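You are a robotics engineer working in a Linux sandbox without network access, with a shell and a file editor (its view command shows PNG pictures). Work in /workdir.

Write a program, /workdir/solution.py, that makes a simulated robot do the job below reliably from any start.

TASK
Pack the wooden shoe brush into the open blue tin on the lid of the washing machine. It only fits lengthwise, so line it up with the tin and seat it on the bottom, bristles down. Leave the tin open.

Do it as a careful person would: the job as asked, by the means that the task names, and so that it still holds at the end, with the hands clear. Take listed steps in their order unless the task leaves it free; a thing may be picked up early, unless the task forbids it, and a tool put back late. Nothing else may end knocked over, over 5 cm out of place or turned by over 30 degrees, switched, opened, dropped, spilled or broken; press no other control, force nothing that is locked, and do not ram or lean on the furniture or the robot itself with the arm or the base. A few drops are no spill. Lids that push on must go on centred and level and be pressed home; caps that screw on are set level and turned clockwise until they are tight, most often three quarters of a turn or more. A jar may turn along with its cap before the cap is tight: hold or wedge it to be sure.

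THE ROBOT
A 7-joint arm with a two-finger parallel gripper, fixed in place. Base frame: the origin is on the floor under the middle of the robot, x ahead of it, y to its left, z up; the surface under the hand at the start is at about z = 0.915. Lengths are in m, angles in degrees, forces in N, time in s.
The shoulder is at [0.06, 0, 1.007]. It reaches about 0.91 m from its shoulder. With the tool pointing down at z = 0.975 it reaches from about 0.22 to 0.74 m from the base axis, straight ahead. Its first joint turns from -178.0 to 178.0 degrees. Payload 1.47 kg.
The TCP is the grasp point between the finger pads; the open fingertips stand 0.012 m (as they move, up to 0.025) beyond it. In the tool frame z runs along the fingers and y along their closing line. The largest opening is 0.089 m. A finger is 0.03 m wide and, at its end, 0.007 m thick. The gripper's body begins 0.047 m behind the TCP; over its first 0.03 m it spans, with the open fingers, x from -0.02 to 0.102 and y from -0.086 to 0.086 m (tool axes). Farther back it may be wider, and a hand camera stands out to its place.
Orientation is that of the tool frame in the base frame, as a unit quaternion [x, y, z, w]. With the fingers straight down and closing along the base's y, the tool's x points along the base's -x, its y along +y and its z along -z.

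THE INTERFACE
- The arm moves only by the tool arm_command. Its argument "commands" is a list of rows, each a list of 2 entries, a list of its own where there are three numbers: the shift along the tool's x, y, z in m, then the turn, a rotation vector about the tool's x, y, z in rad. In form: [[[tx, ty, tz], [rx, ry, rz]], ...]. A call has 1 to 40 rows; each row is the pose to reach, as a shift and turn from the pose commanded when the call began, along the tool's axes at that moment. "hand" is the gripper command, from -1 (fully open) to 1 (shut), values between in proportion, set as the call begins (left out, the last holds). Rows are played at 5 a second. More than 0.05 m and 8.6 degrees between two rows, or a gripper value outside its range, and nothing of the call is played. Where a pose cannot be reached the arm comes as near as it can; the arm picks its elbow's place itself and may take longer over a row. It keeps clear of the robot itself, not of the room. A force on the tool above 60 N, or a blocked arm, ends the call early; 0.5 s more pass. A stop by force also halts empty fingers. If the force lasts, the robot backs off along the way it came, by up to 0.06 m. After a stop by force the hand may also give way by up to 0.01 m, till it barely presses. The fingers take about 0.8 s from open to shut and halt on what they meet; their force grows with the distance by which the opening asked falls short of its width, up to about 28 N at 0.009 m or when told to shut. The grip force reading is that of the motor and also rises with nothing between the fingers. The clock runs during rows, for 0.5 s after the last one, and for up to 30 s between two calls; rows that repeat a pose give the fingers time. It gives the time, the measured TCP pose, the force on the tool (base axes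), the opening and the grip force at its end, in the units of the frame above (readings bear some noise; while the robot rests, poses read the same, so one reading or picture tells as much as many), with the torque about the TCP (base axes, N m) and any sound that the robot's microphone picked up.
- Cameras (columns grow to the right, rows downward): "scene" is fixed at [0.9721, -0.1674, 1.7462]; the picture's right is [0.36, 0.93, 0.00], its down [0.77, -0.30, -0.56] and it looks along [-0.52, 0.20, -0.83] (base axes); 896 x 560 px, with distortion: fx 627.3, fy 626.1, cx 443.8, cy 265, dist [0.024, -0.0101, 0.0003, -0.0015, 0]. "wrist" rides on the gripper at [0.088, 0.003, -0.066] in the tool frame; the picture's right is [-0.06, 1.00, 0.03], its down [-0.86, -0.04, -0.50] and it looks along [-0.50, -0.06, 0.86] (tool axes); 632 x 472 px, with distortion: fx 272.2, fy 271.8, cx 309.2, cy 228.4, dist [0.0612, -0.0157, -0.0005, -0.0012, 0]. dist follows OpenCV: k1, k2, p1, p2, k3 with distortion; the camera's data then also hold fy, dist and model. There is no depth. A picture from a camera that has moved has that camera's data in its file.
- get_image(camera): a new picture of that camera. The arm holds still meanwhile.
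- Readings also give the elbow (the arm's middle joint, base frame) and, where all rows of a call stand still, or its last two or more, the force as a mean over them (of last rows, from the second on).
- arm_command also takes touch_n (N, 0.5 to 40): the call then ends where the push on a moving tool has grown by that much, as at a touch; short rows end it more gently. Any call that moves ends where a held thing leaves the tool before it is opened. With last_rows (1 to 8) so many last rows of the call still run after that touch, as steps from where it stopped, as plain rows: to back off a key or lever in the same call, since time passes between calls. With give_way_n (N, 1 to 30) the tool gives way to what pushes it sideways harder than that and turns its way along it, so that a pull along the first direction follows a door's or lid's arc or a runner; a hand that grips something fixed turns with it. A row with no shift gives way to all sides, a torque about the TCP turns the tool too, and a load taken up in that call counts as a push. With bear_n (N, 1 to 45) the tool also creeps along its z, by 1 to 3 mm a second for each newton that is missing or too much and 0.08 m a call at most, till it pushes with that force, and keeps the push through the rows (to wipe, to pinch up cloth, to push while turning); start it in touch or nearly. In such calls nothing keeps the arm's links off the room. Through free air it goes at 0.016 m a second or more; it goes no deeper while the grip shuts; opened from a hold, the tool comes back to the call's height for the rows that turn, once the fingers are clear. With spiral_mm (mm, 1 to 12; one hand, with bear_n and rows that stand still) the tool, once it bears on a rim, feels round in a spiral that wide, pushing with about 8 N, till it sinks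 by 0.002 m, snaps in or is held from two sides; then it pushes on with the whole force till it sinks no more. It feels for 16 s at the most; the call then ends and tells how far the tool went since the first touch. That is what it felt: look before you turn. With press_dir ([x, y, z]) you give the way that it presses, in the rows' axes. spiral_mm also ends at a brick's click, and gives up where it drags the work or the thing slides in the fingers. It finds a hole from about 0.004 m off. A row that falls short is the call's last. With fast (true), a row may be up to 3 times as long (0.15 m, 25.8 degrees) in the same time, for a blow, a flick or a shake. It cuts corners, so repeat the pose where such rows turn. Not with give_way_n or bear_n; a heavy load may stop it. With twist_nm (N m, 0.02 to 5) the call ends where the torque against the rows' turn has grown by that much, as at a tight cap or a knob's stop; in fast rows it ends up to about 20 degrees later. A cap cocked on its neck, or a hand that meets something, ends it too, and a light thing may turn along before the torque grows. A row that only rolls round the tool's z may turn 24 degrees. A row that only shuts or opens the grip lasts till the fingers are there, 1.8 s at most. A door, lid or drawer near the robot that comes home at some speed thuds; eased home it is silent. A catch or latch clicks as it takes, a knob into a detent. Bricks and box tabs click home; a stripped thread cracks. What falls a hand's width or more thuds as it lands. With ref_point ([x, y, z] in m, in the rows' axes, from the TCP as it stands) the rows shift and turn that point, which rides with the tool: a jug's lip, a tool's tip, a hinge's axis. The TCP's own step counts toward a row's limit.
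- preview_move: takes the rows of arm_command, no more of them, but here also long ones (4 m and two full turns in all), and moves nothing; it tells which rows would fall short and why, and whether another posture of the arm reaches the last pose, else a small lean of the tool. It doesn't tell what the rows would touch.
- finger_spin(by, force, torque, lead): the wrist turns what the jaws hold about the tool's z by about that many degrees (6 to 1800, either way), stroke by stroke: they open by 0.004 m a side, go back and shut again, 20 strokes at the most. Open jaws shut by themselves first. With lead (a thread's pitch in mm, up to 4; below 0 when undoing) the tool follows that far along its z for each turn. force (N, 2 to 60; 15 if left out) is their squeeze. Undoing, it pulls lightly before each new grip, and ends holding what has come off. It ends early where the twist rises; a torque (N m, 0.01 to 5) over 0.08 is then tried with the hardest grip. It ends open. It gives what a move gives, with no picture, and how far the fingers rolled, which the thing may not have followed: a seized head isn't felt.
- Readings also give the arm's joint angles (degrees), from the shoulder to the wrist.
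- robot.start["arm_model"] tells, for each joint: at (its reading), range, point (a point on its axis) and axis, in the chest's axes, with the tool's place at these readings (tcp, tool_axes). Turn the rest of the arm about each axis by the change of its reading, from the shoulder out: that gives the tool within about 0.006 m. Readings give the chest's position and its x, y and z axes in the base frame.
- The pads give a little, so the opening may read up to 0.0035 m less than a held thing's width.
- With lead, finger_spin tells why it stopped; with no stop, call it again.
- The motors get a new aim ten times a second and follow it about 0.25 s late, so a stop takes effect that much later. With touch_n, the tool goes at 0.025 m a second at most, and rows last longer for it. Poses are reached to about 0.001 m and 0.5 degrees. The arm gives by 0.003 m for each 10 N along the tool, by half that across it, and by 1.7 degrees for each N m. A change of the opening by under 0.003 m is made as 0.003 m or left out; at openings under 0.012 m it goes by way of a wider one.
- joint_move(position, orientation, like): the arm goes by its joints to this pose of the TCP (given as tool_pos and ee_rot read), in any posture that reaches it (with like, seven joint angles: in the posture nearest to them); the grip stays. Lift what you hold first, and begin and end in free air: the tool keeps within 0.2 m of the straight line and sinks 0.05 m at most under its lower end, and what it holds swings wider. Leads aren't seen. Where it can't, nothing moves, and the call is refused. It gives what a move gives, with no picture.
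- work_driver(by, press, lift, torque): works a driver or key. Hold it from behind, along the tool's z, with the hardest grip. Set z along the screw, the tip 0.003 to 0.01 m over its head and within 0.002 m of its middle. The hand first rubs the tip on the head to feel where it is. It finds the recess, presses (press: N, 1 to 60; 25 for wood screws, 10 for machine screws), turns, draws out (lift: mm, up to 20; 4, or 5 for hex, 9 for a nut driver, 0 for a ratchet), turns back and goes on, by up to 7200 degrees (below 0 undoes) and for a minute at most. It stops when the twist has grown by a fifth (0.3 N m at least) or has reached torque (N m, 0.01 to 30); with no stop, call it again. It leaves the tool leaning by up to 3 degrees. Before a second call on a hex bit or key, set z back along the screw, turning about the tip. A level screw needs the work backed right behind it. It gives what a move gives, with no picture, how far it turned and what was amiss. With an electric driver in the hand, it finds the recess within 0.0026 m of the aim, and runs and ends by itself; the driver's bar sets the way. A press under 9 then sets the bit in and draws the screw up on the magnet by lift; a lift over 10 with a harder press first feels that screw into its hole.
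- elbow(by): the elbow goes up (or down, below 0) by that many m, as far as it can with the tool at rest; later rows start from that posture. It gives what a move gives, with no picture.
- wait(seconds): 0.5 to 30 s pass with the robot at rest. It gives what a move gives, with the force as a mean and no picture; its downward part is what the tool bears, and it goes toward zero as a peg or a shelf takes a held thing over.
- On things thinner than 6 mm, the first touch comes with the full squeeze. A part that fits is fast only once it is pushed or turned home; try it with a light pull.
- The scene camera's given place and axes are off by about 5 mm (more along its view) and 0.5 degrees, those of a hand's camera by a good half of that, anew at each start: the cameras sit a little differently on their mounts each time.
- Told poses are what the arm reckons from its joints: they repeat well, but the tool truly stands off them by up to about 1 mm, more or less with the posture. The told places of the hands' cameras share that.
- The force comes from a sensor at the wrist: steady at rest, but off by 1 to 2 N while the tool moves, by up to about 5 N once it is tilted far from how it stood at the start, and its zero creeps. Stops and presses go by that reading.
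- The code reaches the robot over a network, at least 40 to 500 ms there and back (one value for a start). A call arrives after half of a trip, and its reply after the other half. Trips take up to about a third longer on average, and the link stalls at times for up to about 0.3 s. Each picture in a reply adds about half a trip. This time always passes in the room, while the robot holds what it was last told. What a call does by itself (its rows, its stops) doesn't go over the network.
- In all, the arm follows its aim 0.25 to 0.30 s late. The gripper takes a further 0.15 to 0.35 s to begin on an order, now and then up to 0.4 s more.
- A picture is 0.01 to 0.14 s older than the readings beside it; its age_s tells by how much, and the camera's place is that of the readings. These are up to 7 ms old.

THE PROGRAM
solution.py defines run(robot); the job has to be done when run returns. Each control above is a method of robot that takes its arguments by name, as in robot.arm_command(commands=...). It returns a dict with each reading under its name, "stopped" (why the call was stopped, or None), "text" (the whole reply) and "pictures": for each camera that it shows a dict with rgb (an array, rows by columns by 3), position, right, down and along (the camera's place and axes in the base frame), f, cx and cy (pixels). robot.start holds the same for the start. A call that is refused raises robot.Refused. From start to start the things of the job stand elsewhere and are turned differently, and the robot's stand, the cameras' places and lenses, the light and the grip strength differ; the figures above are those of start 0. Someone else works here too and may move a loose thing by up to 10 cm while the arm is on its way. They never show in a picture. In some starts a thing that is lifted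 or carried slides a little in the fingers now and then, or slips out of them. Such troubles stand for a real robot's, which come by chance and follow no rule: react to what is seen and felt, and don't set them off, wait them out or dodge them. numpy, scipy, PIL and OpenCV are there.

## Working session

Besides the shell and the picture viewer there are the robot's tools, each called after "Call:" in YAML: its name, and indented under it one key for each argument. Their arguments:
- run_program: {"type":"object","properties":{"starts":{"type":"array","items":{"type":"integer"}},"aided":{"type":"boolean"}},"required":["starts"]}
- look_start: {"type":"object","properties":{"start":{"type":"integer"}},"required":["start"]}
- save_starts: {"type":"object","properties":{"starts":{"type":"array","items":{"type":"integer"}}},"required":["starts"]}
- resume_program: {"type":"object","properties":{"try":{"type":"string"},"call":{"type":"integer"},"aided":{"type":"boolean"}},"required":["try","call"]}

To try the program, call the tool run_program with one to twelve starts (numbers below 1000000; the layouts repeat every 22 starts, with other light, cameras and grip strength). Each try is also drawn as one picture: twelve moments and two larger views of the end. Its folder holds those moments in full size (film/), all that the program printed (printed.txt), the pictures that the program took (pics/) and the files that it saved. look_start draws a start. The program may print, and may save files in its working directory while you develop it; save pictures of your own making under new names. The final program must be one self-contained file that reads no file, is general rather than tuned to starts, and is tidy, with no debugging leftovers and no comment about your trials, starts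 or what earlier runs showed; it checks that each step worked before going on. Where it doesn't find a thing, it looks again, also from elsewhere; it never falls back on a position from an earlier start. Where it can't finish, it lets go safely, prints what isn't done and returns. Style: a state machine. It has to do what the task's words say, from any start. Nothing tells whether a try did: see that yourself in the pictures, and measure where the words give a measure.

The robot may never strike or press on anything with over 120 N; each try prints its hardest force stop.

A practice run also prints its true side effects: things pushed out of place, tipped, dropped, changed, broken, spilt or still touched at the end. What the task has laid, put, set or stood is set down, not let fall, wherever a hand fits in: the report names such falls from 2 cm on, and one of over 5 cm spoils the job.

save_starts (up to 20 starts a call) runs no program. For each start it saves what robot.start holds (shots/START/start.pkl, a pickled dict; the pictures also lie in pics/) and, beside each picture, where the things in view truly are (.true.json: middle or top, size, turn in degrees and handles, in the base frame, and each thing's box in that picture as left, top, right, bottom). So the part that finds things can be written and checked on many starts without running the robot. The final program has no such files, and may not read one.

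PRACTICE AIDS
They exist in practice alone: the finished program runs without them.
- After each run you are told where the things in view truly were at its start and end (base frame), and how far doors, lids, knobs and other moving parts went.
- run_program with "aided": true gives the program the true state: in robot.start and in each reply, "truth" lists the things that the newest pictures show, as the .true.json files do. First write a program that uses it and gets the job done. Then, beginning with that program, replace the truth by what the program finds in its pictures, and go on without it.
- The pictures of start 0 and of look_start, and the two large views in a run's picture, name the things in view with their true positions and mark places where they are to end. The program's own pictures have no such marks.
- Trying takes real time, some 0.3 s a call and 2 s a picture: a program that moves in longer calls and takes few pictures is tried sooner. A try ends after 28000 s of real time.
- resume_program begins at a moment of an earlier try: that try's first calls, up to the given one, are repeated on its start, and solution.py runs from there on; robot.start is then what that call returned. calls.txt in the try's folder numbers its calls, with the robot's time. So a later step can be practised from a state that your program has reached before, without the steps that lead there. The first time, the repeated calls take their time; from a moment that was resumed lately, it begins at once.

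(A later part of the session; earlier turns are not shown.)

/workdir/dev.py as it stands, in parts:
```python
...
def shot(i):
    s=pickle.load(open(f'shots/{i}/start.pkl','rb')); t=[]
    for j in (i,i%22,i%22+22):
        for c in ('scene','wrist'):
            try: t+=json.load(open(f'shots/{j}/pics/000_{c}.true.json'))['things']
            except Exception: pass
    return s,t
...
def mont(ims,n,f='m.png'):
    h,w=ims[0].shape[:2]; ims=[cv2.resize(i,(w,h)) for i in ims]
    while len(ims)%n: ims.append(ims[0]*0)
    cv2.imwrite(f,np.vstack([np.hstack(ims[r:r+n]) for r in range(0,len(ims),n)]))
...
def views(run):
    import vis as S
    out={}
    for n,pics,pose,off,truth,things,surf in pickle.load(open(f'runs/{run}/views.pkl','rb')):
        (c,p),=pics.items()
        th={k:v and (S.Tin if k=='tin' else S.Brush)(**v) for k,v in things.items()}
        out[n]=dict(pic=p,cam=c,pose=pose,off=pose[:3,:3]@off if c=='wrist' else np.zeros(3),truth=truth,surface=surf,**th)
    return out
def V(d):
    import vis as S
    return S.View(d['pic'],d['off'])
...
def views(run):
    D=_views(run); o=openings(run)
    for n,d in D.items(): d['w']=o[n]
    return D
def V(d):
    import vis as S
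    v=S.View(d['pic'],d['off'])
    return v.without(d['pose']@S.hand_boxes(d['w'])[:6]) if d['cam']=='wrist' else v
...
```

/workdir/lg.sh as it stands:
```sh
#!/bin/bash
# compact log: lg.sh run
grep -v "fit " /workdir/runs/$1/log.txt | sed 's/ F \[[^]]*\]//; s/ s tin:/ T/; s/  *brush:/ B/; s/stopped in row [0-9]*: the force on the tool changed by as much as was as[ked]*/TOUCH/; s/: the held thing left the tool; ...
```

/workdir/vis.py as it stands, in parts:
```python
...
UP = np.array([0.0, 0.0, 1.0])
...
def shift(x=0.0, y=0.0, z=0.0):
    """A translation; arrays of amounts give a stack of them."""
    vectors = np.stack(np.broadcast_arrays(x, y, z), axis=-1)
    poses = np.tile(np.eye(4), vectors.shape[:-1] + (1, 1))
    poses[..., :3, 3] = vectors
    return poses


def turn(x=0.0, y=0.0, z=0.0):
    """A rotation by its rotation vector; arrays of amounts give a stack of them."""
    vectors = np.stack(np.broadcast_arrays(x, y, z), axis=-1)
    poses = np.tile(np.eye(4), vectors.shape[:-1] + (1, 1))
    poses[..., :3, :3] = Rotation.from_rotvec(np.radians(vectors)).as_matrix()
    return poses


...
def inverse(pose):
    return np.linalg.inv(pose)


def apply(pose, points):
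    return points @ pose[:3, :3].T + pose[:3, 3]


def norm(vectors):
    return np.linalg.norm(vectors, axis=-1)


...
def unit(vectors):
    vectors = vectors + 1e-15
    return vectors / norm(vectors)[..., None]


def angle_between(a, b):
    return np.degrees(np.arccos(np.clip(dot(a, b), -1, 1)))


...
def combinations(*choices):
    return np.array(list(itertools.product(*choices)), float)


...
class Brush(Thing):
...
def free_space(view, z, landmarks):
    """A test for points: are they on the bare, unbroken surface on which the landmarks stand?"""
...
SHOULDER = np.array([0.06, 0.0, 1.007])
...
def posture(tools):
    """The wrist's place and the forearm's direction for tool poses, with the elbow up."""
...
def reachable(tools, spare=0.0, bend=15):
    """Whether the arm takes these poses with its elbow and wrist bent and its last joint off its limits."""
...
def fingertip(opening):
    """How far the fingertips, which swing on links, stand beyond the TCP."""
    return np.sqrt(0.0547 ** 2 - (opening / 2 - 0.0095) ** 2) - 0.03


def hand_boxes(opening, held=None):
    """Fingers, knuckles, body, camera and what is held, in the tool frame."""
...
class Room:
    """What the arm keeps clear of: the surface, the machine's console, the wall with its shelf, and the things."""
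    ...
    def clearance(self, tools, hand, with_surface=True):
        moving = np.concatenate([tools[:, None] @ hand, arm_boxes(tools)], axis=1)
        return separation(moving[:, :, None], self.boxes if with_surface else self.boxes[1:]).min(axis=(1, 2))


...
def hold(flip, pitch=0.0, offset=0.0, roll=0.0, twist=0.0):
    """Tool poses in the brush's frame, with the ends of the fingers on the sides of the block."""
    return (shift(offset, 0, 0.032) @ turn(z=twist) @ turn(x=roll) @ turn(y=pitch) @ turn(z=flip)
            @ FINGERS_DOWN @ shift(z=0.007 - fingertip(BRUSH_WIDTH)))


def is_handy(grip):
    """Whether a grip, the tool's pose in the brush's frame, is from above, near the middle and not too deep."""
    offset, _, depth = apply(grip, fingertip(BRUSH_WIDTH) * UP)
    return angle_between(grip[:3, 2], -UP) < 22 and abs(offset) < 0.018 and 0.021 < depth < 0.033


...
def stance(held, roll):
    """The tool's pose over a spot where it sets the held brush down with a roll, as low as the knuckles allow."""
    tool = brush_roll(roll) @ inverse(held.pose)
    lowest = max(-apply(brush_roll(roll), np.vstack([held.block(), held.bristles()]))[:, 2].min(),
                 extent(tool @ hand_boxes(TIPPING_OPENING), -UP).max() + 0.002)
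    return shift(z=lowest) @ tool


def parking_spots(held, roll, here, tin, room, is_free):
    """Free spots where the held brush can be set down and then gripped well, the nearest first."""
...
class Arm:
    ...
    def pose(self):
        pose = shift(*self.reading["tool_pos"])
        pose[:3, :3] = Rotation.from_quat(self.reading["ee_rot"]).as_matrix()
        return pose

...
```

View /workdir/m.png

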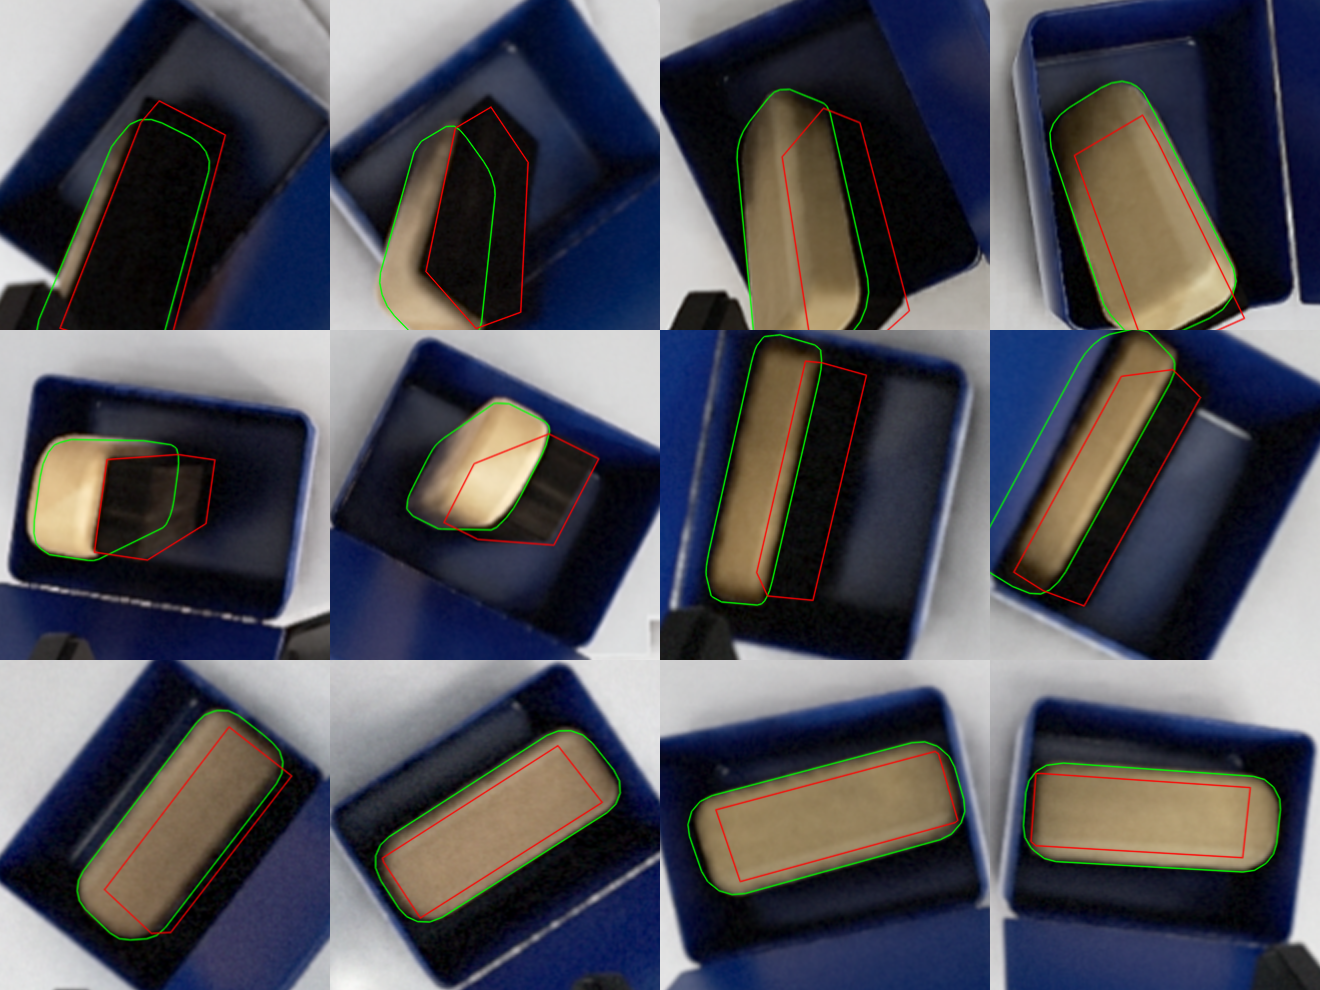

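```bash
cd /workdir && python - <<'E'
from dev import *
import vis as S
from vis import *
ims=[]
for r in ('013_start9','014_start10','010_start10','010_start12'):
    D=views(r); d=[d for d in D.values() if d['held'] and d['tin']][-1]; sc=V(D[2]); tin=d['tin']
    g=inverse(d['held'].pose); print(r,d['held'].lying,is_handy(g),apply(g,fingertip(.042)*UP))
    f=free_space(sc,.925,[tin.pose[:3,3]])
    g=combinations(np.arange(.35,1,.004),np.arange(-.45,.35,.004),[0]); m=f(g).reshape(163,-1)
    ims.append(cv2.resize(m.astype(np.uint8)*200+30,None,fx=1.2,fy=1.2))
held=Brush(inverse(hold(0)),90)
x,y,yaw=combinations([.5,.6,.7],[0],range(0,360,30)).T
t=shift(x,y,.925)@turn(z=yaw)@stance(held,-58)
print(reachable(t,.008,35).reshape(3,-1)*1); print(reachable(t@shift(z=-.06),.008,35).reshape(3,-1)*1)
print((Room(.925,.9,[]).clearance(t,hand_boxes(.089),False)*1e3).round().reshape(3,-1))
mont(ims,4)
E
```

```text
013_start9 -90 True [-0.01220772 -0.00048526  0.02598916]
014_start10 90 True [5.04603580e-05 1.07018756e-03 2.48576634e-02]
010_start10 0 True [-0.0004694   0.00021966  0.02526327]
010_start12 90 True [ 0.00121535 -0.00130238  0.02125615]
[[1 1 0 0 0 0 0 1 1 0 1 1]
 [1 1 0 0 0 0 0 0 0 0 0 0]
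 [1 1 0 0 0 0 0 0 0 0 0 0]]
[[1 1 0 0 0 0 0 1 0 0 0 1]
 [1 1 1 0 0 0 0 0 0 0 0 0]
 [0 1 0 0 0 0 0 0 0 0 0 0]]
[[ 30.  30.  30.  30.  30.  30.  30.  30.  30.  30.  30.  30.]
 [ 30.  30.  30.  30.  30.  30.  30.  30.  30.  30.  30.  30.]
 [ 30.  30.  30.  30.  30.  30.  30.  30. -33. -47. -33.  30.]]
```

View /workdir/m.png

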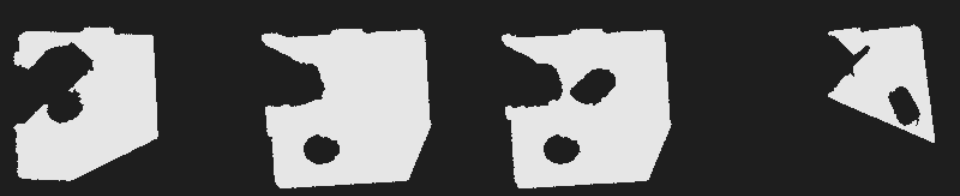

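```bash
cd /workdir && python - <<'E'
from dev import *
from vis import *
import time
D=views('014_start10'); d=D[96]; tin=d['tin']; f=free_space(V(D[2]),.925,[tin.pose[:3,3]])
t0=time.time(); s=next(parking_spots(d['held'],-58,d['pose'],tin,Room(.926,.9,[tin]),f),None); print(s,time.time()-t0)
E
grep -A12 "STATE prepare" runs/014_start10/log.txt | cut -c1-140; ./lg.sh 013_start9 | sed -n '/^park/,$p' | grep "t5[5-9]\.\|t6[0-9]\." | sed 's/ T\[.*//' | head -12
```

```text
None 0.5168559551239014
STATE prepare
   1 t57 2r {'hand': -1.0} [0.5740 -0.2363 1.1342 yaw -24.6 tilt 30.1] w 0.0889 F [1.3, -0.1, 0.9] j [-15, -6, -10, 107, -1, 48, 0]   brush:
   2 pic scene  brush:[0.601, -0.213] z0.926 y-43.0 t136 s tin:[0.616, -0.233] z0.926 y107.0 t0
     fit Tin [0.6311 -0.2631 0.9255 yaw 107.2 tilt 0.0] sup 0.60 cov 0.70 {'scale': 1.0, 'lid_angle': 111.5275}
     fit Brush [0.8429 -0.1722 0.9250 yaw 138.8 tilt 0.0] sup 0.13 cov 0.33 {'lying': 0.0, 'scale': 1.0001, 'taper': 0.0}
     fit Brush [0.6167 -0.2699 0.9250 yaw -4.7 tilt 0.0] sup 0.21 cov 0.62 {'lying': 0.0, 'scale': 1.0, 'taper': -0.0003}
     fit Brush [0.8429 -0.1722 0.9250 yaw 138.8 tilt 0.0] sup 0.13 cov 0.33 {'lying': 0.0, 'scale': 1.0001, 'taper': 0.0}
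     fit Brush [0.6167 -0.2699 0.9250 yaw -4.7 tilt 0.0] sup 0.21 cov 0.62 {'lying': 0.0, 'scale': 1.0, 'taper': -0.0003}
     fit Brush [0.8371 -0.1826 0.9250 yaw -166.7 tilt 0.0] sup 0.14 cov 0.30 {'lying': 90.0, 'scale': 1.0002, 'taper': -0.0}
     fit Brush [0.6161 -0.2554 0.9250 yaw -166.2 tilt 0.0] sup 0.31 cov 0.69 {'lying': 90.0, 'scale': 1.0, 'taper': 0.0004}
     fit Brush [0.6054 -0.2809 0.9250 yaw -164.3 tilt 0.0] sup 0.39 cov 0.58 {'lying': 180.0, 'scale': 1.0, 'taper': 0.0004}
     fit Brush [0.8428 -0.1714 0.9250 yaw 34.8 tilt 0.0] sup 0.21 cov 0.20 {'lying': 180.0, 'scale': 0.9999, 'taper': -0.0}
     fit Brush [0.5495 -0.4866 0.9251 yaw -124.8 tilt 0.0] sup 0.45 cov 0.43 {'lying': 180.0, 'scale': 1.0, 'taper': 0.0001}
```

```bash
cd /workdir && python - <<'E'
from dev import *
from vis import *
np.set_printoptions(precision=3,suppress=True,linewidth=200)
D=views('014_start10'); d=D[96]; tin=d['tin']; held=d['held']; print(held.pose)
yaw=np.arange(0,360,30.)
for x,y in ((.5,.05),(.6,.05)):
    t=shift(x,y,.926)@turn(z=yaw)@stance(held,-58); w,f=posture(t)
    outward = unit(np.cross(np.cross(t[:, :3, 2], f), t[:, :3, 2]))
    print(norm(w-SHOULDER)); print(angle_between(f,t[:,:3,2]).round()); print(angle_between(outward,t[:,:3,0]).round()); print((Room(.926,.9,[tin]).clearance(t,hand_boxes(.089),False)*1e3).round())
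print(t[0])
E
```

```text
[[-1.     0.005 -0.    -0.   ]
 [ 0.005  1.    -0.    -0.001]
 [ 0.    -0.    -1.     0.048]
 [ 0.     0.     0.     1.   ]]
[0.482 0.37  0.267 0.253 0.243 0.322 0.435 0.539 0.617 0.653 0.638 0.577]
[ 95.  73.  44.  10.  25.  62.  86. 107. 128. 149. 137. 116.]
[134. 141. 150.  69.  31.  34.  43.  51.  62.  83. 110. 124.]
[ 30.  30.  30.  30.  30.  30.   5. -36.  -3.  14.  30.  30.]
[0.56  0.446 0.353 0.358 0.337 0.408 0.52  0.628 0.711 0.75  0.731 0.66 ]
[ 97.  69.  38.   9.  26.  59.  87. 117. 140. 147. 144. 132.]
[142. 146. 149.  83.  35.  31.  36.  40.  53.  84. 117. 142.]
[ 30.  30.  30.  30.   5. -13. -60. -40.  -4.  30.  30.  30.]
[[-1.     0.005  0.     0.6  ]
 [ 0.002  0.53  -0.848  0.074]
 [-0.004 -0.848 -0.53   0.966]
 [ 0.     0.     0.     1.   ]]
```

```bash
cd /workdir && python - <<'E'
from dev import *
s,t=shot(0); m=s['arm_model']
print([j['range'] for j in m['joints']] if isinstance(m,dict) and 'joints' in m else m)
E
grep -h -o "j \[[^]]*\]" runs/0*/log.txt | tr -d 'j[],' | awk '{for(i=1;i<=7;i++){if(NR==1||$i<a[i])a[i]=$i; if(NR==1||$i>b[i])b[i]=$i}} END{for(i=1;i<=7;i++)printf "%d..%d ",a[i],b[i]}'; echo; ./lg.sh 014_start10 j | grep -B1 " 0r " | sed 's/ B\[.*//' | head -12
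```

```text
{'at': [43.57, -3.44, 0.63, 85.33, 0.0, 98.12, -135.76], 'range': [[-175.0, 175.0], [-116.0, 118.0], [-175.0, 175.0], [-3.0, 181.0], [-175.0, 175.0], [-95.0, 178.0], [-175.0, 175.0]], 'point': [[0.06, 0.0, 0.0], [0.06, 0.0, 0.0], [0.0473, -0.0121, 0.2925], [0.0848, 0.0244, 0.2956], [0.32, 0.2532, 0.4207], [0.32, 0.2532, 0.4207], [0.3745, 0.3062, 0.3237]], 'axis': [[0.0, 0.0, 1.0], [-0.6892, 0.7245, 0.0], [-0.0435, -0.0414, 0.9982], [-0.6971, 0.7169, -0.0007], [0.7097, 0.6902, 0.1411], [-0.6971, 0.7169, -0.0006], [0.0004, -0.0005, -1.0]], 'slides': [False, False, False, False, False, False, False], 'tcp': [0.3746, 0.3061, 0.1739], 'tool_axes': [[-1.0, 0.0007, -0.0004], [0.0007, 1.0, -0.0005], [0.0004, -0.0005, -1.0]]}
-101..80 -63..56 -64..44 30..177 -139..36 1..142 -149..155 
1 t57 2r {hand: -1.0} [0.5740 -0.2363 1.1342 y-24.6 t30.1] w 0.0889 j [-15 -6 -10 107 -1 48 0]
4 t62 0r  [0.4397 0.0003 1.1948 y0.1 t30.2] w 0.0884 j [0 -39 0 125 0 64 0]
--
5 t66 11r  [0.5795 -0.2902 1.1344 y-29.3 t29.6] w 0.0889 j [-13 1 -17 100 0 50 0]
6 t67 0r  [0.5794 -0.2903 1.1344 y-29.3 t29.6] w 0.0889 j [-13 1 -17 100 0 50 0]
--
34 t131 5r  [0.5319 -0.2080 1.1350 y-23.9 t29.6] w 0.0889 j [0 -16 -21 116 -9 50 6]
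35 t132 0r  [0.5318 -0.2087 1.1348 y-24.0 t29.6] w 0.0889 j [0 -16 -20 116 -9 50 6]
37 t134 2r  [0.5154 -0.2424 1.1711 y-29.5 t31.5] w 0.0889 j [1 -16 -29 109 6 56 -5]
38 t135 0r  [0.5154 -0.2423 1.1711 y-29.5 t31.5] w 0.0889 j [1 -16 -29 109 6 55 -5]
```

```bash
cd /workdir && ls && cat build.sh && wc -l src/*.py && cat src/a_geometry.py src/b_models.py
```

```text
base.py
build.sh
dev.py
e2a.py
ed.py
exp1.py
exp2.py
exp3.py
hook.py
lg.sh
m.png
m2.png
old
pics
runs
shots
slips.py
solution.py
src
start0
t1.py
t2.py
t3.py
t4.py
t5.py
t6.py
t7.py
t8.py
t9.py
tr.py
vis.py
#!/bin/bash
cd /workdir; cat src/[a-e]_*.py > vis.py; cat vis.py "$@" > solution.py; python -c "import solution"
  163 src/a_geometry.py
  144 src/b_models.py
  317 src/c_vision.py
  241 src/d_planning.py
  399 src/e_job.py
 1264 total
"""Pack the wooden shoe brush into the open blue tin, lengthwise and bristles down.

Poses are 4x4 matrices in the base frame; lengths are in m and angles in degrees.
The frames of the brush and of the tin sit in the middle of their undersides, with x
along their length and z up. The tin's hinge is on its +y side.
"""
import copy
import itertools
from collections import Counter
from contextlib import suppress
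from dataclasses import dataclass, replace
from functools import lru_cache, partial

import cv2
import numpy as np
from scipy import ndimage
from scipy.optimize import least_squares
from scipy.spatial import ConvexHull
from scipy.spatial.transform import Rotation
from scipy.stats import qmc


class Trouble(Exception):
    """A step could not be done."""


class Slipped(Trouble):
    """The brush has left the fingers."""


# ---------------------------------------------------------------- geometry

UP = np.array([0.0, 0.0, 1.0])
FINGERS_DOWN = np.diag([1.0, -1.0, -1.0, 1.0])


def shift(x=0.0, y=0.0, z=0.0):
    """A translation; arrays of amounts give a stack of them."""
    vectors = np.stack(np.broadcast_arrays(x, y, z), axis=-1)
    poses = np.tile(np.eye(4), vectors.shape[:-1] + (1, 1))
    poses[..., :3, 3] = vectors
    return poses


def turn(x=0.0, y=0.0, z=0.0):
    """A rotation by its rotation vector; arrays of amounts give a stack of them."""
    vectors = np.stack(np.broadcast_arrays(x, y, z), axis=-1)
    poses = np.tile(np.eye(4), vectors.shape[:-1] + (1, 1))
    poses[..., :3, :3] = Rotation.from_rotvec(np.radians(vectors)).as_matrix()
    return poses


def sidestep(way, distance):
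    """A level translation with a heading."""
    return turn(z=way) @ shift(distance) @ turn(z=-way)


def inverse(pose):
    return np.linalg.inv(pose)


def apply(pose, points):
    return points @ pose[:3, :3].T + pose[:3, 3]


def norm(vectors):
    return np.linalg.norm(vectors, axis=-1)


def dot(a, b):
    return (a * b).sum(axis=-1)


def unit(vectors):
    vectors = vectors + 1e-15
    return vectors / norm(vectors)[..., None]


def angle_between(a, b):
    return np.degrees(np.arccos(np.clip(dot(a, b), -1, 1)))


def heading(vector):
    return np.degrees(np.arctan2(vector[1], vector[0]))


def rotation_vector(pose):
    return Rotation.from_matrix(pose[:3, :3]).as_rotvec(degrees=True)


def gap(a, b):
    """Distance and angle between two poses."""
    step = inverse(a) @ b
    return norm(step[:3, 3]), norm(rotation_vector(step))


def near(a, b, distance, angle):
    return bool(np.all(np.less(gap(a, b), (distance, angle))))


def combinations(*choices):
    return np.array(list(itertools.product(*choices)), float)


def corners(low, high):
    return combinations(*zip(low, high))


def frames(origins, x_axes, y_axes):
    poses = shift(*origins.T)
    poses[:, :3, :3] = np.stack([x_axes, y_axes, np.cross(x_axes, y_axes)], axis=-1)
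    return poses


def tool_coordinates(tool):
    """A tool pose as its position, its lean (a level rotation vector) and its spin about the fingers."""
    lean = unit(np.cross(-UP, tool[:3, 2])) * angle_between(-UP, tool[:3, 2])
    return np.r_[tool[:3, 3], lean[:2], heading((turn(*-lean) @ tool)[:3, 0])]


def line(tools, step, angle_step):
    """Evenly spaced tool poses through the given ones, without the first. The wrist never winds up."""
    stops = [tool_coordinates(tool) for tool in tools]
    rows = []
    for a, b in zip(stops, stops[1:]):
        change = b - a
        count = int(max(norm(change[:3]) / step, norm(change[3:]) / angle_step)) + 1
        rows.append(np.linspace(a, b, count + 1)[1:])
    x, y, z, lean_x, lean_y, spin = np.vstack(rows).T
    return shift(x, y, z) @ turn(lean_x, lean_y) @ turn(z=spin) @ FINGERS_DOWN


def box(low, high):
    """A box as a matrix that holds its half edges and its middle."""
    return shift(*np.add(low, high) / 2) @ np.diag([*np.subtract(high, low) / 2, 1.0])


def extent(boxes, direction):
    """How far the boxes reach in a direction."""
    return boxes[..., :3, 3] @ direction + np.abs(direction @ boxes[..., :3, :3]).sum(axis=-1)


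def separation(a, b, enough=0.03):
    """The gaps between boxes, by their separating axes; below 0 where they overlap."""
    a, b = np.broadcast_arrays(a, b)
    edges = np.concatenate([a[..., :3, :3], b[..., :3, :3]], axis=-1)
    between = a[..., :3, 3] - b[..., :3, 3]
    gaps = (np.abs(between) - np.abs(edges).sum(axis=-1)).max(axis=-1)
    close = gaps < enough
    edges, (first, second) = edges[close], np.triu_indices(6, 1)
    axes = unit(np.cross(edges[..., first], edges[..., second], axisa=1, axisb=1))
    gaps[close] = (np.abs(dot(axes, between[close][:, None])) - np.abs(axes @ edges).sum(axis=-1)).max(axis=-1)
    return np.minimum(gaps, enough)


@lru_cache(maxsize=256)
def rounded_outline(length, width, front_radius, back_radius, z):
    angles = np.radians([start + a for start in (0, 90, 180, 270) for a in np.linspace(0, 90, 5)])
    signs = np.repeat([[1, 1], [-1, 1], [-1, -1], [1, -1]], 5, axis=0)
    radii = np.where(signs[:, :1] > 0, front_radius, back_radius)
    xy = signs * (np.array([length, width]) / 2 - radii) + radii * np.c_[np.cos(angles), np.sin(angles)]
    return np.c_[xy, np.full(len(xy), z)]


# ---------------------------------------------------------------- shapes of the things

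@dataclass(frozen=True)
class Thing:
    """A shape made of convex parts, each given by its vertices in the thing's frame."""
    pose: np.ndarray

    def layers(self, eye):
        """The parts with their colours, from back to front."""
        return [(part, self.colour) for part in self.parts()]

    def sharp(self, points):
        """At which of these points the outline shows as a clean edge."""
        return np.ones(len(points), bool)


@lru_cache(maxsize=None)
def brush_roll(angle):
    """A roll about the long axis through the middle of the brush."""
    return shift(z=0.0205) @ turn(x=angle) @ shift(z=-0.0205)


@dataclass(frozen=True)
class Brush(Thing):
    lying: int = 0  # its roll within its frame: 0 on its bristles, 90 or -90 on a side, 180 on its back
    scale: float = 1.0
    taper: float = 0.0  # one end is rounder than the other

    @property
    def colour(self):
        return "wood or dark" if self.lying == 180 else "wood"

    def block(self):
        front, back = 0.0135 + self.taper, 0.0135 - self.taper
        profile = [(0.0024, 0.0186), (0.0007, 0.0193), (0.0, 0.021), (0.0, 0.0347), (0.0016, 0.0384), (0.0053, 0.04)]
        slices = [rounded_outline(0.11 - 2 * inset, 0.0417 - 2 * inset, front - inset, back - inset, z)
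                  for inset, z in profile]
        return self.scale * apply(brush_roll(self.lying), np.vstack(slices))

    def bristles(self):
        return self.scale * apply(brush_roll(self.lying), corners((-0.0485, -0.0162, 0.0), (0.0485, 0.0162, 0.0186)))

    def parts(self):
        return [self.block()] if self.colour == "wood" else [self.block(), self.bristles()]

    def layers(self, eye):
        from_above = [(self.bristles(), "dark"), (self.block(), "wood")]
        eye_height = apply(inverse(self.pose @ brush_roll(self.lying)), eye)[2]
        return from_above if eye_height > 0.0186 else from_above[::-1]

    def boxes(self):
        return self.pose @ [box(part.min(axis=0), part.max(axis=0)) for part in (self.block(), self.bristles())]

    def skin(self, count=400):
        """Evenly spread points on its outside: places, normals, 1 for wood or 0 for bristles, and the area of each."""
        points = qmc.Halton(3, scramble=False).random(count)
        triangles, normals, is_wood = [], [], []
        for wooden, part in enumerate((self.bristles(), self.block())):
            hull = ConvexHull(part)
            triangles += list(part[hull.simplices])
            normals += list(hull.equations[:, :3])
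            is_wood += [wooden] * len(hull.simplices)
        a, b, c = np.transpose(triangles, (1, 0, 2))
        areas = np.cumsum(norm(np.cross(b - a, c - a))) / 2
        face = np.searchsorted(areas, points[:, 0] * areas[-1])
        u, v = np.sqrt(points[:, 1:2]), points[:, 2:]
        points = (1 - u) * a[face] + u * (1 - v) * b[face] + u * v * c[face]
        outside = np.any(np.abs(points - 0.0186 * UP) > (0.0485, 0.0162, 1e-6), axis=1)
        return points[outside], np.array(normals)[face[outside]], np.array(is_wood)[face[outside]], areas[-1] / count

    def middle(self):
        return apply(self.pose, 0.02 * UP)

    def framings(self):
        """The same brush with each of its four long faces taken as the underside, the most upright frame first."""
        same = [replace(self, pose=self.pose @ brush_roll(angle), lying=(self.lying - angle + 90) % 360 - 90)
                for angle in (0, 90, -90, 180)]
        return sorted(same, key=lambda brush: -brush.pose[2, 2])


@dataclass(frozen=True)
class Tin(Thing):
    scale: float = 1.0
    lid_angle: float = 110.0
    colour = "blue"
    floor = 0.004
    rim = 0.06

    def hinge(self):
        return shift(0, 0.0445 * self.scale, 0.0641 * self.scale) @ turn(x=-self.lid_angle)

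    def lid_span(self):
        return np.array([(-0.0602, -0.0939, 0), (0.0602, 0, 0.0035)]) * self.scale

    def parts(self):
        body = np.vstack([rounded_outline(0.1198, 0.0893, 0.008, 0.008, z) for z in (0.0, self.rim)])
        return [body * self.scale, apply(self.hinge(), corners(*self.lid_span()))]

    def sharp(self, points):
        """The glossy walls mirror the surface near their foot, where the outline fades."""
        return points[:, 2] > 0.035

    def boxes(self):
        """The four walls and the lid."""
        spans = np.array([[(0.057, -0.045, 0), (0.06, 0.045, self.rim)], [(-0.06, 0.042, 0), (0.06, 0.045, self.rim)]])
        walls = [turn(z=side) @ box(*span) for span in spans * self.scale for side in (0, 180)]
        return self.pose @ np.array(walls + [self.hinge() @ box(*self.lid_span())])

    def hides(self, points, eye):
        """Whether a wall or the lid stands between each point and an eye above them."""
        def crossing(frame):
            local, origin = apply(inverse(frame), points), apply(inverse(frame), eye)
            share = local[:, 2:] / (local[:, 2:] - origin[2])
            return local.T[:2], (local + (origin - local) * share).T[:2], local[:, 2] * origin[2] < 0

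        def within_rim(x, y):
            return (np.abs(x) < 0.0585) & (np.abs(y) < 0.0435)

        place, at_rim, below_rim = crossing(self.pose @ shift(z=self.rim))
        _, (x, y), behind_lid = crossing(self.pose @ self.hinge())
        return (below_rim & (within_rim(*place) != within_rim(*at_rim))) | (behind_lid & within_rim(x, y + 0.049))

    def surrounds(self, point, margin=0.0):
        """Whether a point lies in the tin or above it."""
        x, y, _ = np.abs(apply(inverse(self.pose), point)) - margin
        return x < 0.06 and y < 0.045


@dataclass(frozen=True)
class Fingertips(Thing):
    opening: float
    colour = "dark"

    def parts(self):
        half = self.opening / 2
        plate = np.vstack([corners((-0.0135, half - 0.0005, -0.02), (0.0135, half + 0.002, 0.0096)),
                           corners((-0.0153, half + 0.002, -0.02), (0.0153, half + 0.0071, 0.0098))])
        return [plate, plate * (1, -1, 1)]

    def sharp(self, points):
        """Only the ends and the far edges of the plates stand free of the linkage."""
        return (points[:, 2] > 0.002) | ((points[:, 0] < -0.01) & (points[:, 2] > -0.018))
```

```bash
cd /workdir && cat src/c_vision.py
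```

```text
# ---------------------------------------------------------------- vision

HALF = np.s_[::2, ::2]


class View:
    """An undistorted, white-balanced picture with its camera and colour masks."""

    def __init__(self, picture, offset=(0.0, 0.0, 0.0)):
        self.position = np.asarray(picture["position"], float) + offset
        axes = np.array([picture["right"], picture["down"], picture["along"]], float).T
        self.axes = Rotation.from_matrix(axes).as_matrix()
        self.focal = np.array([picture["f"], picture.get("fy", picture["f"])])
        self.centre = np.array([picture["cx"], picture["cy"]])
        raw = np.asarray(picture["rgb"], np.float32)
        matrix = np.array([[self.focal[0], 0, self.centre[0]], [0, self.focal[1], self.centre[1]], [0, 0, 1]])
        maps = cv2.initUndistortRectifyMap(matrix, np.asarray(picture.get("dist", np.zeros(5)), float), None,
                                           matrix, raw.shape[1::-1], cv2.CV_32FC1)
        self.valid = cv2.remap(np.ones(raw.shape[:2], np.float32), *maps, cv2.INTER_LINEAR) > 0.99
        rgb = cv2.remap(raw, *maps, cv2.INTER_LINEAR, borderMode=cv2.BORDER_REPLICATE)
        unclipped = rgb[rgb.max(axis=2) < 250]
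        lightness = unclipped.min(axis=1)
        self.rgb = rgb / np.maximum(np.median(unclipped[lightness >= np.percentile(lightness, 70)], axis=0), 1)
        smooth = cv2.GaussianBlur(self.rgb, (0, 0), 1.0)
        red, green, blue = cv2.split(smooth)
        is_wood = (red - blue > 0.15 * (red + blue) + 0.02) & (green - blue > 0.25 * (red - blue)) & (red > 0.16)
        is_blue = blue - red > 0.2 * (red + blue) + 0.025
        is_dark = (smooth.max(axis=2) < 0.25) & ~is_wood & ~is_blue
        masks = {"wood": is_wood, "blue": is_blue, "dark": is_dark, "wood or dark": is_wood | is_dark,
                 "bare": ~(is_wood | is_blue | is_dark)}
        self.masks = {name: mask & self.valid for name, mask in masks.items()}

    def without(self, boxes):
        """This view with what the boxes hide, and the shade beside them, left out."""
        hidden = np.zeros(self.valid.shape, np.uint8)
        for matrix in boxes:
            pixels = self.project(apply(matrix, corners((-1, -1, -1), (1, 1, 1))))
            cv2.fillConvexPoly(hidden, cv2.convexHull(pixels.astype(np.int32)), 1)
        view = copy.copy(self)
        view.valid = self.valid & (cv2.dilate(hidden, np.ones((11, 11), np.uint8)) == 0)
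        view.masks = {name: mask & view.valid for name, mask in self.masks.items()}
        return view

    def project(self, points):
        local = (points - self.position) @ self.axes
        return local[:, :2] / np.maximum(local[:, 2:], 0.005) * self.focal + self.centre

    def point_at(self, pixel, z):
        """Where the ray through a pixel meets the height z."""
        ray = self.axes @ np.append((pixel - self.centre) / self.focal, 1.0)
        return self.position + ray * (z - self.position[2]) / min(ray[2], -0.05)


def sample(image, pixels):
    pixels = np.clip(pixels, -10, 5000).astype(np.float32)
    return cv2.remap(image.astype(np.float32), pixels[..., 0], pixels[..., 1], cv2.INTER_LINEAR)


def adjusted(thing, changes):
    """The thing with its pose (in its own axes) and its measures changed by these amounts."""
    changes = dict(changes)
    move = [changes.pop(name, 0.0) for name in ("x", "y", "z", "roll", "pitch", "yaw")]
    return replace(thing, pose=thing.pose @ shift(*move[:3]) @ turn(*move[3:]),
                   **{name: getattr(thing, name) + change for name, change in changes.items()})


def outline(thing, view):
    """Points on the thing's outline in a view: weights over its vertices, pixels and outward normals."""
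    parts = thing.parts()
    vertices = np.vstack(parts)
    projected = view.project(apply(thing.pose, vertices)).astype(np.float32)
    starts = np.cumsum([0] + [len(part) for part in parts])
    hulls = [a + cv2.convexHull(projected[a:b], returnPoints=False).ravel() for a, b in zip(starts, starts[1:])]
    weights, normals = [], []
    for hull in hulls:
        following = np.roll(hull, -1)
        sides = projected[following] - projected[hull]
        run = np.append(0, np.cumsum(norm(sides)))
        at = np.arange(1.0, run[-1], max(3.0, run[-1] / 400))
        side = np.searchsorted(run, at) - 1
        share = (at - run[side]) / (run[side + 1] - run[side])
        weight = np.zeros((len(at), len(vertices)))
        weight[np.arange(len(at)), hull[side]] = 1 - share
        weight[np.arange(len(at)), following[side]] = share
        pixels = view.project(apply(thing.pose, weight @ vertices))
        keep = thing.sharp(weight @ vertices) & ndimage.map_coordinates(view.valid, pixels.T[::-1], order=0)
        for other in hulls:
            if other is not hull:
                keep &= np.array([cv2.pointPolygonTest(projected[other], tuple(p), True) < -1 for p in pixels], bool)
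        weights.append(weight[keep])
        normals.append(unit(sides[side][keep][:, ::-1] * (1, -1)))
    weights = np.vstack(weights)
    return weights, view.project(apply(thing.pose, weights @ vertices)), np.vstack(normals)


def edge_offsets(view, colour, pixels, normals, reach):
    """How far along each normal the colour ends, to a fraction of a pixel; NaN where it doesn't."""
    if not len(pixels):
        return np.zeros(0)
    steps = np.arange(-reach - 2.5, reach + 3.0)
    inside = sample(view.masks[colour], pixels[:, None] + steps[:, None] * normals[:, None]) > 0.5
    ends = inside[:, :-3] & inside[:, 1:-2] & ~inside[:, 2:-1] & ~inside[:, 3:]
    places = np.where(ends, steps[1:-2] + 0.5, 1e3)
    offsets = places[np.arange(len(pixels)), np.abs(places).argmin(axis=1)]
    found = ends.any(axis=1)
    across = np.linspace(-3, 3, 25)
    for _ in range(2):
        spots = pixels[:, None] + (offsets[:, None] + across)[..., None] * normals[:, None]
        profile = sample(view.rgb, spots)
        outer = profile[:, -3:].mean(axis=1, keepdims=True)
        contrast = profile[:, :3].mean(axis=1, keepdims=True) - outer
        strength = (contrast ** 2).sum(axis=2)
        cover = np.clip(2 * ((profile - outer) * contrast).sum(axis=2) / (strength + 1e-9) - 0.5, 0, 1)
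        offsets = offsets + (cover.mean(axis=1) - 0.5) * 6.25
    found &= (strength[:, 0] > 0.15 ** 2) & (sample(view.valid, spots).min(axis=1) > 0.99)
    return np.where(found, offsets, np.nan)


def refine(thing, views, spread, reaches):
    """Fits the thing's outline to the edges in the views. spread says what may change, and about how much.

    Returns the fitted thing and the share of its outline that lies on edges.
    """
    names, scales = list(spread), np.array(list(spread.values()))
    changes = np.zeros(len(names))

    def changed(values):
        return adjusted(thing, zip(names, values * scales))

    def residuals(values, matches, tolerance):
        trial = changed(values)
        vertices = apply(trial.pose, np.vstack(trial.parts()))
        errors = np.concatenate([((view.project(weights @ vertices) - edges) * normals).sum(axis=1)
                                 for view, weights, edges, normals in matches])
        robust = tolerance * np.sign(errors) * np.sqrt(np.log1p((errors / tolerance) ** 2))
        return np.append(0.5 * robust, values)

    for reach in reaches:
        matches = []
        for view in views:
            weights, pixels, normals = outline(changed(changes), view)
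            offsets = edge_offsets(view, thing.colour, pixels, normals, reach)
            seen = np.isfinite(offsets)
            matches.append((view, weights[seen], (pixels + offsets[:, None] * normals)[seen], normals[seen]))
        changes = least_squares(residuals, changes, args=(matches, reach / 4), method="lm",
                                xtol=1e-3, ftol=1e-4).x
    fitted = changed(changes)
    offsets = np.concatenate([edge_offsets(view, thing.colour, *outline(fitted, view)[1:], 3) for view in views])
    return fitted, np.count_nonzero(np.abs(offsets) < 1.5) / max(len(offsets), 30)


def silhouette(pose, part, view):
    """A convex part drawn at half the picture's size."""
    canvas = np.zeros(view.valid[HALF].shape, np.uint8)
    pixels = np.round(view.project(apply(pose, part)) * 4).astype(np.int32)
    return cv2.fillConvexPoly(canvas, cv2.convexHull(pixels), 1, shift=3).view(bool)


def centroid(half_size_mask):
    moments = cv2.moments(half_size_mask.view(np.uint8), True)
    return 2 * np.array([moments["m10"], moments["m01"]]) / max(moments["m00"], 1)


def coverage(thing, view, blob=None):
    """How well the thing, drawn in its colours, and the patch that it lies on cover each other, from 0 to 1."""
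    drawn = matched = False
    for part, colour in thing.layers(view.position):
        shape = silhouette(thing.pose, part, view) & view.valid[HALF]
        drawn, matched = drawn | shape, (matched & ~shape) | (view.masks[colour][HALF] & shape)
    if blob is None:
        blob = view.masks[thing.colour][HALF] & cv2.dilate(drawn.view(np.uint8), np.ones((13, 13), np.uint8)).view(bool)
    doubtful = drawn & ~matched & (view.masks["dark"][HALF] | view.masks["blue"][HALF])
    return np.count_nonzero(matched) / max(np.count_nonzero(drawn | blob) - 0.7 * np.count_nonzero(doubtful), 80)


def blobs(view, thing):
    """The patches of the thing's colour that may be the thing, at half the picture's size."""
    mask = ndimage.binary_opening(view.masks[thing.colour], np.ones((2, 2)))[HALF]
    labels, count = ndimage.label(ndimage.binary_dilation(mask, iterations=3 if thing.colour == "blue" else 1))
    sizes = ndimage.sum_labels(mask, labels, np.arange(1, count + 1))
    span = norm(np.ptp(np.vstack(thing.parts()), axis=0))
    found = []
    for index in np.argsort(-sizes)[:12]:
        blob = ndimage.binary_fill_holes(ndimage.binary_closing(mask & (labels == index + 1), iterations=2))
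        point = view.point_at(centroid(blob), thing.pose[2, 3] + 0.02)
        largest = (span * view.focal[0] / 2 / norm(point - view.position)) ** 2
        if 60 < sizes[index] < largest and 0.3 < point[0] < 1.05 and abs(point[1]) < 0.6:
            found.append(blob)
    return found[:4]


def centred(thing, view, blob):
    """The thing, slid at its height until it shows in the middle of the blob."""
    target = centroid(blob)
    point = apply(thing.pose, np.vstack(thing.parts()).mean(axis=0))
    goal = view.point_at(target, point[2])
    pose = shift(*goal - point) @ thing.pose
    for _ in range(2):
        drawn = np.any([silhouette(pose, part, view) for part in thing.parts()], axis=0)
        drawn &= blob | view.masks["bare"][HALF]
        if drawn.any():
            pose = shift(*goal - view.point_at(centroid(drawn), point[2])) @ pose
    return replace(thing, pose=pose)


def polished(thing, score, shift_axes, turn_axes):
    """The thing, moved in ever smaller steps along and about these axes for as long as its score grows."""
    middle = np.vstack(thing.parts()).mean(axis=0)
    for step in np.repeat((0.008, 0.004, 0.002), 3):
        pivot = shift(*apply(thing.pose, middle))
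        moves = [shift(*way * axis) for way in (-step, step) for axis in shift_axes]
        moves += [pivot @ turn(*1000 * way * axis) @ inverse(pivot) for way in (-step, step) for axis in turn_axes]
        thing = max([thing] + [replace(thing, pose=move @ thing.pose) for move in moves], key=score)
    return thing


def best_fit(guesses, views, spread, reaches=(14, 9, 5, 3, 3), least=0.36):
    """The best of the guesses once they are fitted to the views, or None if the views bear out none."""
    best, best_score = None, least
    for guess in guesses:
        thing, support = refine(guess, views, spread, reaches)
        score = support * max(coverage(thing, view) for view in views)
        if score > best_score:
            best, best_score = thing, score
    return best


def detect(postures, view, spread, least=0.36):
    """Finds a thing that rests on the surface, in one of these postures, anywhere in a view."""
    guesses = []
    for thing in postures:
        for blob in blobs(view, thing):
            score = partial(coverage, view=view, blob=blob)
            turned = [centred(replace(thing, pose=turn(z=yaw) @ thing.pose), view, blob) for yaw in range(0, 360, 15)]
            likely = sorted(turned, key=score)[-3:]
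            guesses.append(max((polished(guess, score, np.eye(3)[:2], [UP]) for guess in likely), key=score))
    return best_fit(guesses, [view], spread, (8, 5, 3), least)


def rewards(view, tin):
    """Two maps: how well each pixel bears out bristles, and wood. The room behind the surface bears out neither."""
    wood, dark = view.masks["wood"], view.masks["dark"]
    on_tin = view.valid & ~view.without(tin.pose @ [box((-0.055, -0.04, 0), (0.055, 0.04, tin.rim))]).valid
    beside_tin = ndimage.binary_dilation(wood | dark, iterations=2) & ~on_tin
    background = ndimage.binary_propagation(~view.valid, mask=beside_tin)
    warmth = cv2.GaussianBlur(view.rgb[..., 0] - view.rgb[..., 2], (0, 0), 1.5)  # the shade in the tin is bluish
    maps = [np.where(dark, np.where(on_tin, np.clip(0.1 + 50 * warmth, -1, 0.3), 0.8), -1),
            np.where(wood, 1, np.where(dark, np.clip(50 * warmth - 0.9, -1, 0.5), -1))]
    return np.array([cv2.GaussianBlur(np.minimum(values, ~background) * view.valid, (0, 0), 1.5) for values in maps])


def agreement(poses, skin, tin, view, reward):
    """How much of the brush, as a solid angle, would show in its right colours at each of these poses."""
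    points, normals, is_wood, area = skin
    spots, facing = (vectors @ poses[:, :3, :3].transpose(0, 2, 1) for vectors in (points, normals))
    spots += poses[:, None, :3, 3]
    toward_eye = np.einsum("ijk,ijk->ij", facing, view.position - spots)
    pose, point = np.nonzero(toward_eye > 0)
    spots = spots[pose, point]
    sizes = area * toward_eye[pose, point] / norm(view.position - spots) ** 3 * ~tin.hides(spots, view.position)
    column, row = np.clip(np.round(view.project(spots)), 0, np.subtract(view.valid.shape[::-1], 1)).astype(int).T
    return np.bincount(pose, sizes * reward[is_wood[point], row, column], len(poses))


def evolve(poses, score, steps, survivors):
    """Lets poses change at random and compete. Returns the survivors, the best first."""
    random, scores = np.random.default_rng(0), score(poses)
    for step in steps:
        moves = random.normal(0, step, (6, len(poses)))
        trials = poses @ shift(*moves[:3]) @ turn(*moves[3:] * [[3000], [1500], [1500]])
        trial_scores = score(trials)
        poses, scores = np.where((trial_scores > scores)[:, None, None], trials, poses), np.maximum(trial_scores, scores)
        keep = np.argsort(-scores)[:max(int(0.88 * len(scores)), survivors)]
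        poses, scores = poses[keep], scores[keep]
    return poses


def detect_tumbled(views, tin):
    """Finds the brush at the tin, in any posture at all."""
    brush, to_underside = Brush(np.eye(4)), shift(z=-0.02)
    evidence = [(view, rewards(view, tin)) for view in views]
    coarse, fine = brush.skin(300), brush.skin(2500)

    def shown(middles, skin):
        return np.mean([agreement(middles @ to_underside, skin, tin, *seen) for seen in evidence], axis=0)

    def score(middles, skin):
        """Of poses that look alike, the lowest that doesn't sink into the surface is the likeliest."""
        sunk = tin.pose[2, 3] - ((middles @ to_underside)[:, 2, :3] @ skin[0].T).min(axis=1) - (middles @ to_underside)[:, 2, 3]
        return shown(middles, skin) - 0.1 * middles[:, 2, 3] - 2 * np.maximum(sunk, 0)

    places = apply(tin.pose, combinations(*[np.arange(-0.15, 0.15, 0.005)] * 2, np.arange(0.02, 0.085, 0.008)))
    votes = sum(sample(cv2.blur(1.0 * (reward[1] > 0.1), (35, 35)), view.project(places)[None])[0].clip(0) ** 0.5
                for view, reward in evidence)
    middles = shift(*np.repeat(places[np.argsort(-votes)[:1000]], 4, axis=0).T)
    middles[:, :3, :3] = Rotation.random(len(middles), 0).as_matrix()
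    middles = evolve(middles, partial(score, skin=coarse), np.geomspace(0.006, 0.0015, 80), 40)
    middles = evolve(middles, partial(score, skin=fine), np.geomspace(0.0015, 0.0002, 150), 4)
    detect_tumbled.score = shown(middles[:1], fine)[0]
    return Brush(middles[0] @ to_underside).framings()[0] if shown(middles[:1], fine) > 0.007 else None


def free_space(view, z, landmarks):
    """A test for points: are they on the bare, unbroken surface on which the landmarks stand?"""
    lightness = np.log(cv2.GaussianBlur(view.rgb.mean(axis=2), (0, 0), 1.2) + 0.02)
    labels, _ = ndimage.label(np.abs(lightness - cv2.GaussianBlur(lightness, (0, 0), 3)) > 0.02, np.ones((3, 3)))
    edges = (labels > 0) & (np.bincount(labels.ravel())[labels] > 60)
    regions, _ = ndimage.label(ndimage.binary_opening(view.masks["bare"] & ~edges, iterations=5))

    def region_at(points):
        return ndimage.map_coordinates(regions, view.project(points * (1, 1, 0) + z * UP).T[::-1], order=0)

    around = combinations(np.linspace(-0.12, 0.12, 13), np.linspace(-0.12, 0.12, 13), [0])
    votes = np.bincount(region_at(np.vstack([point + around for point in landmarks])), minlength=2)
    return lambda points: region_at(points) == 1 + votes[1:].argmax()
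```

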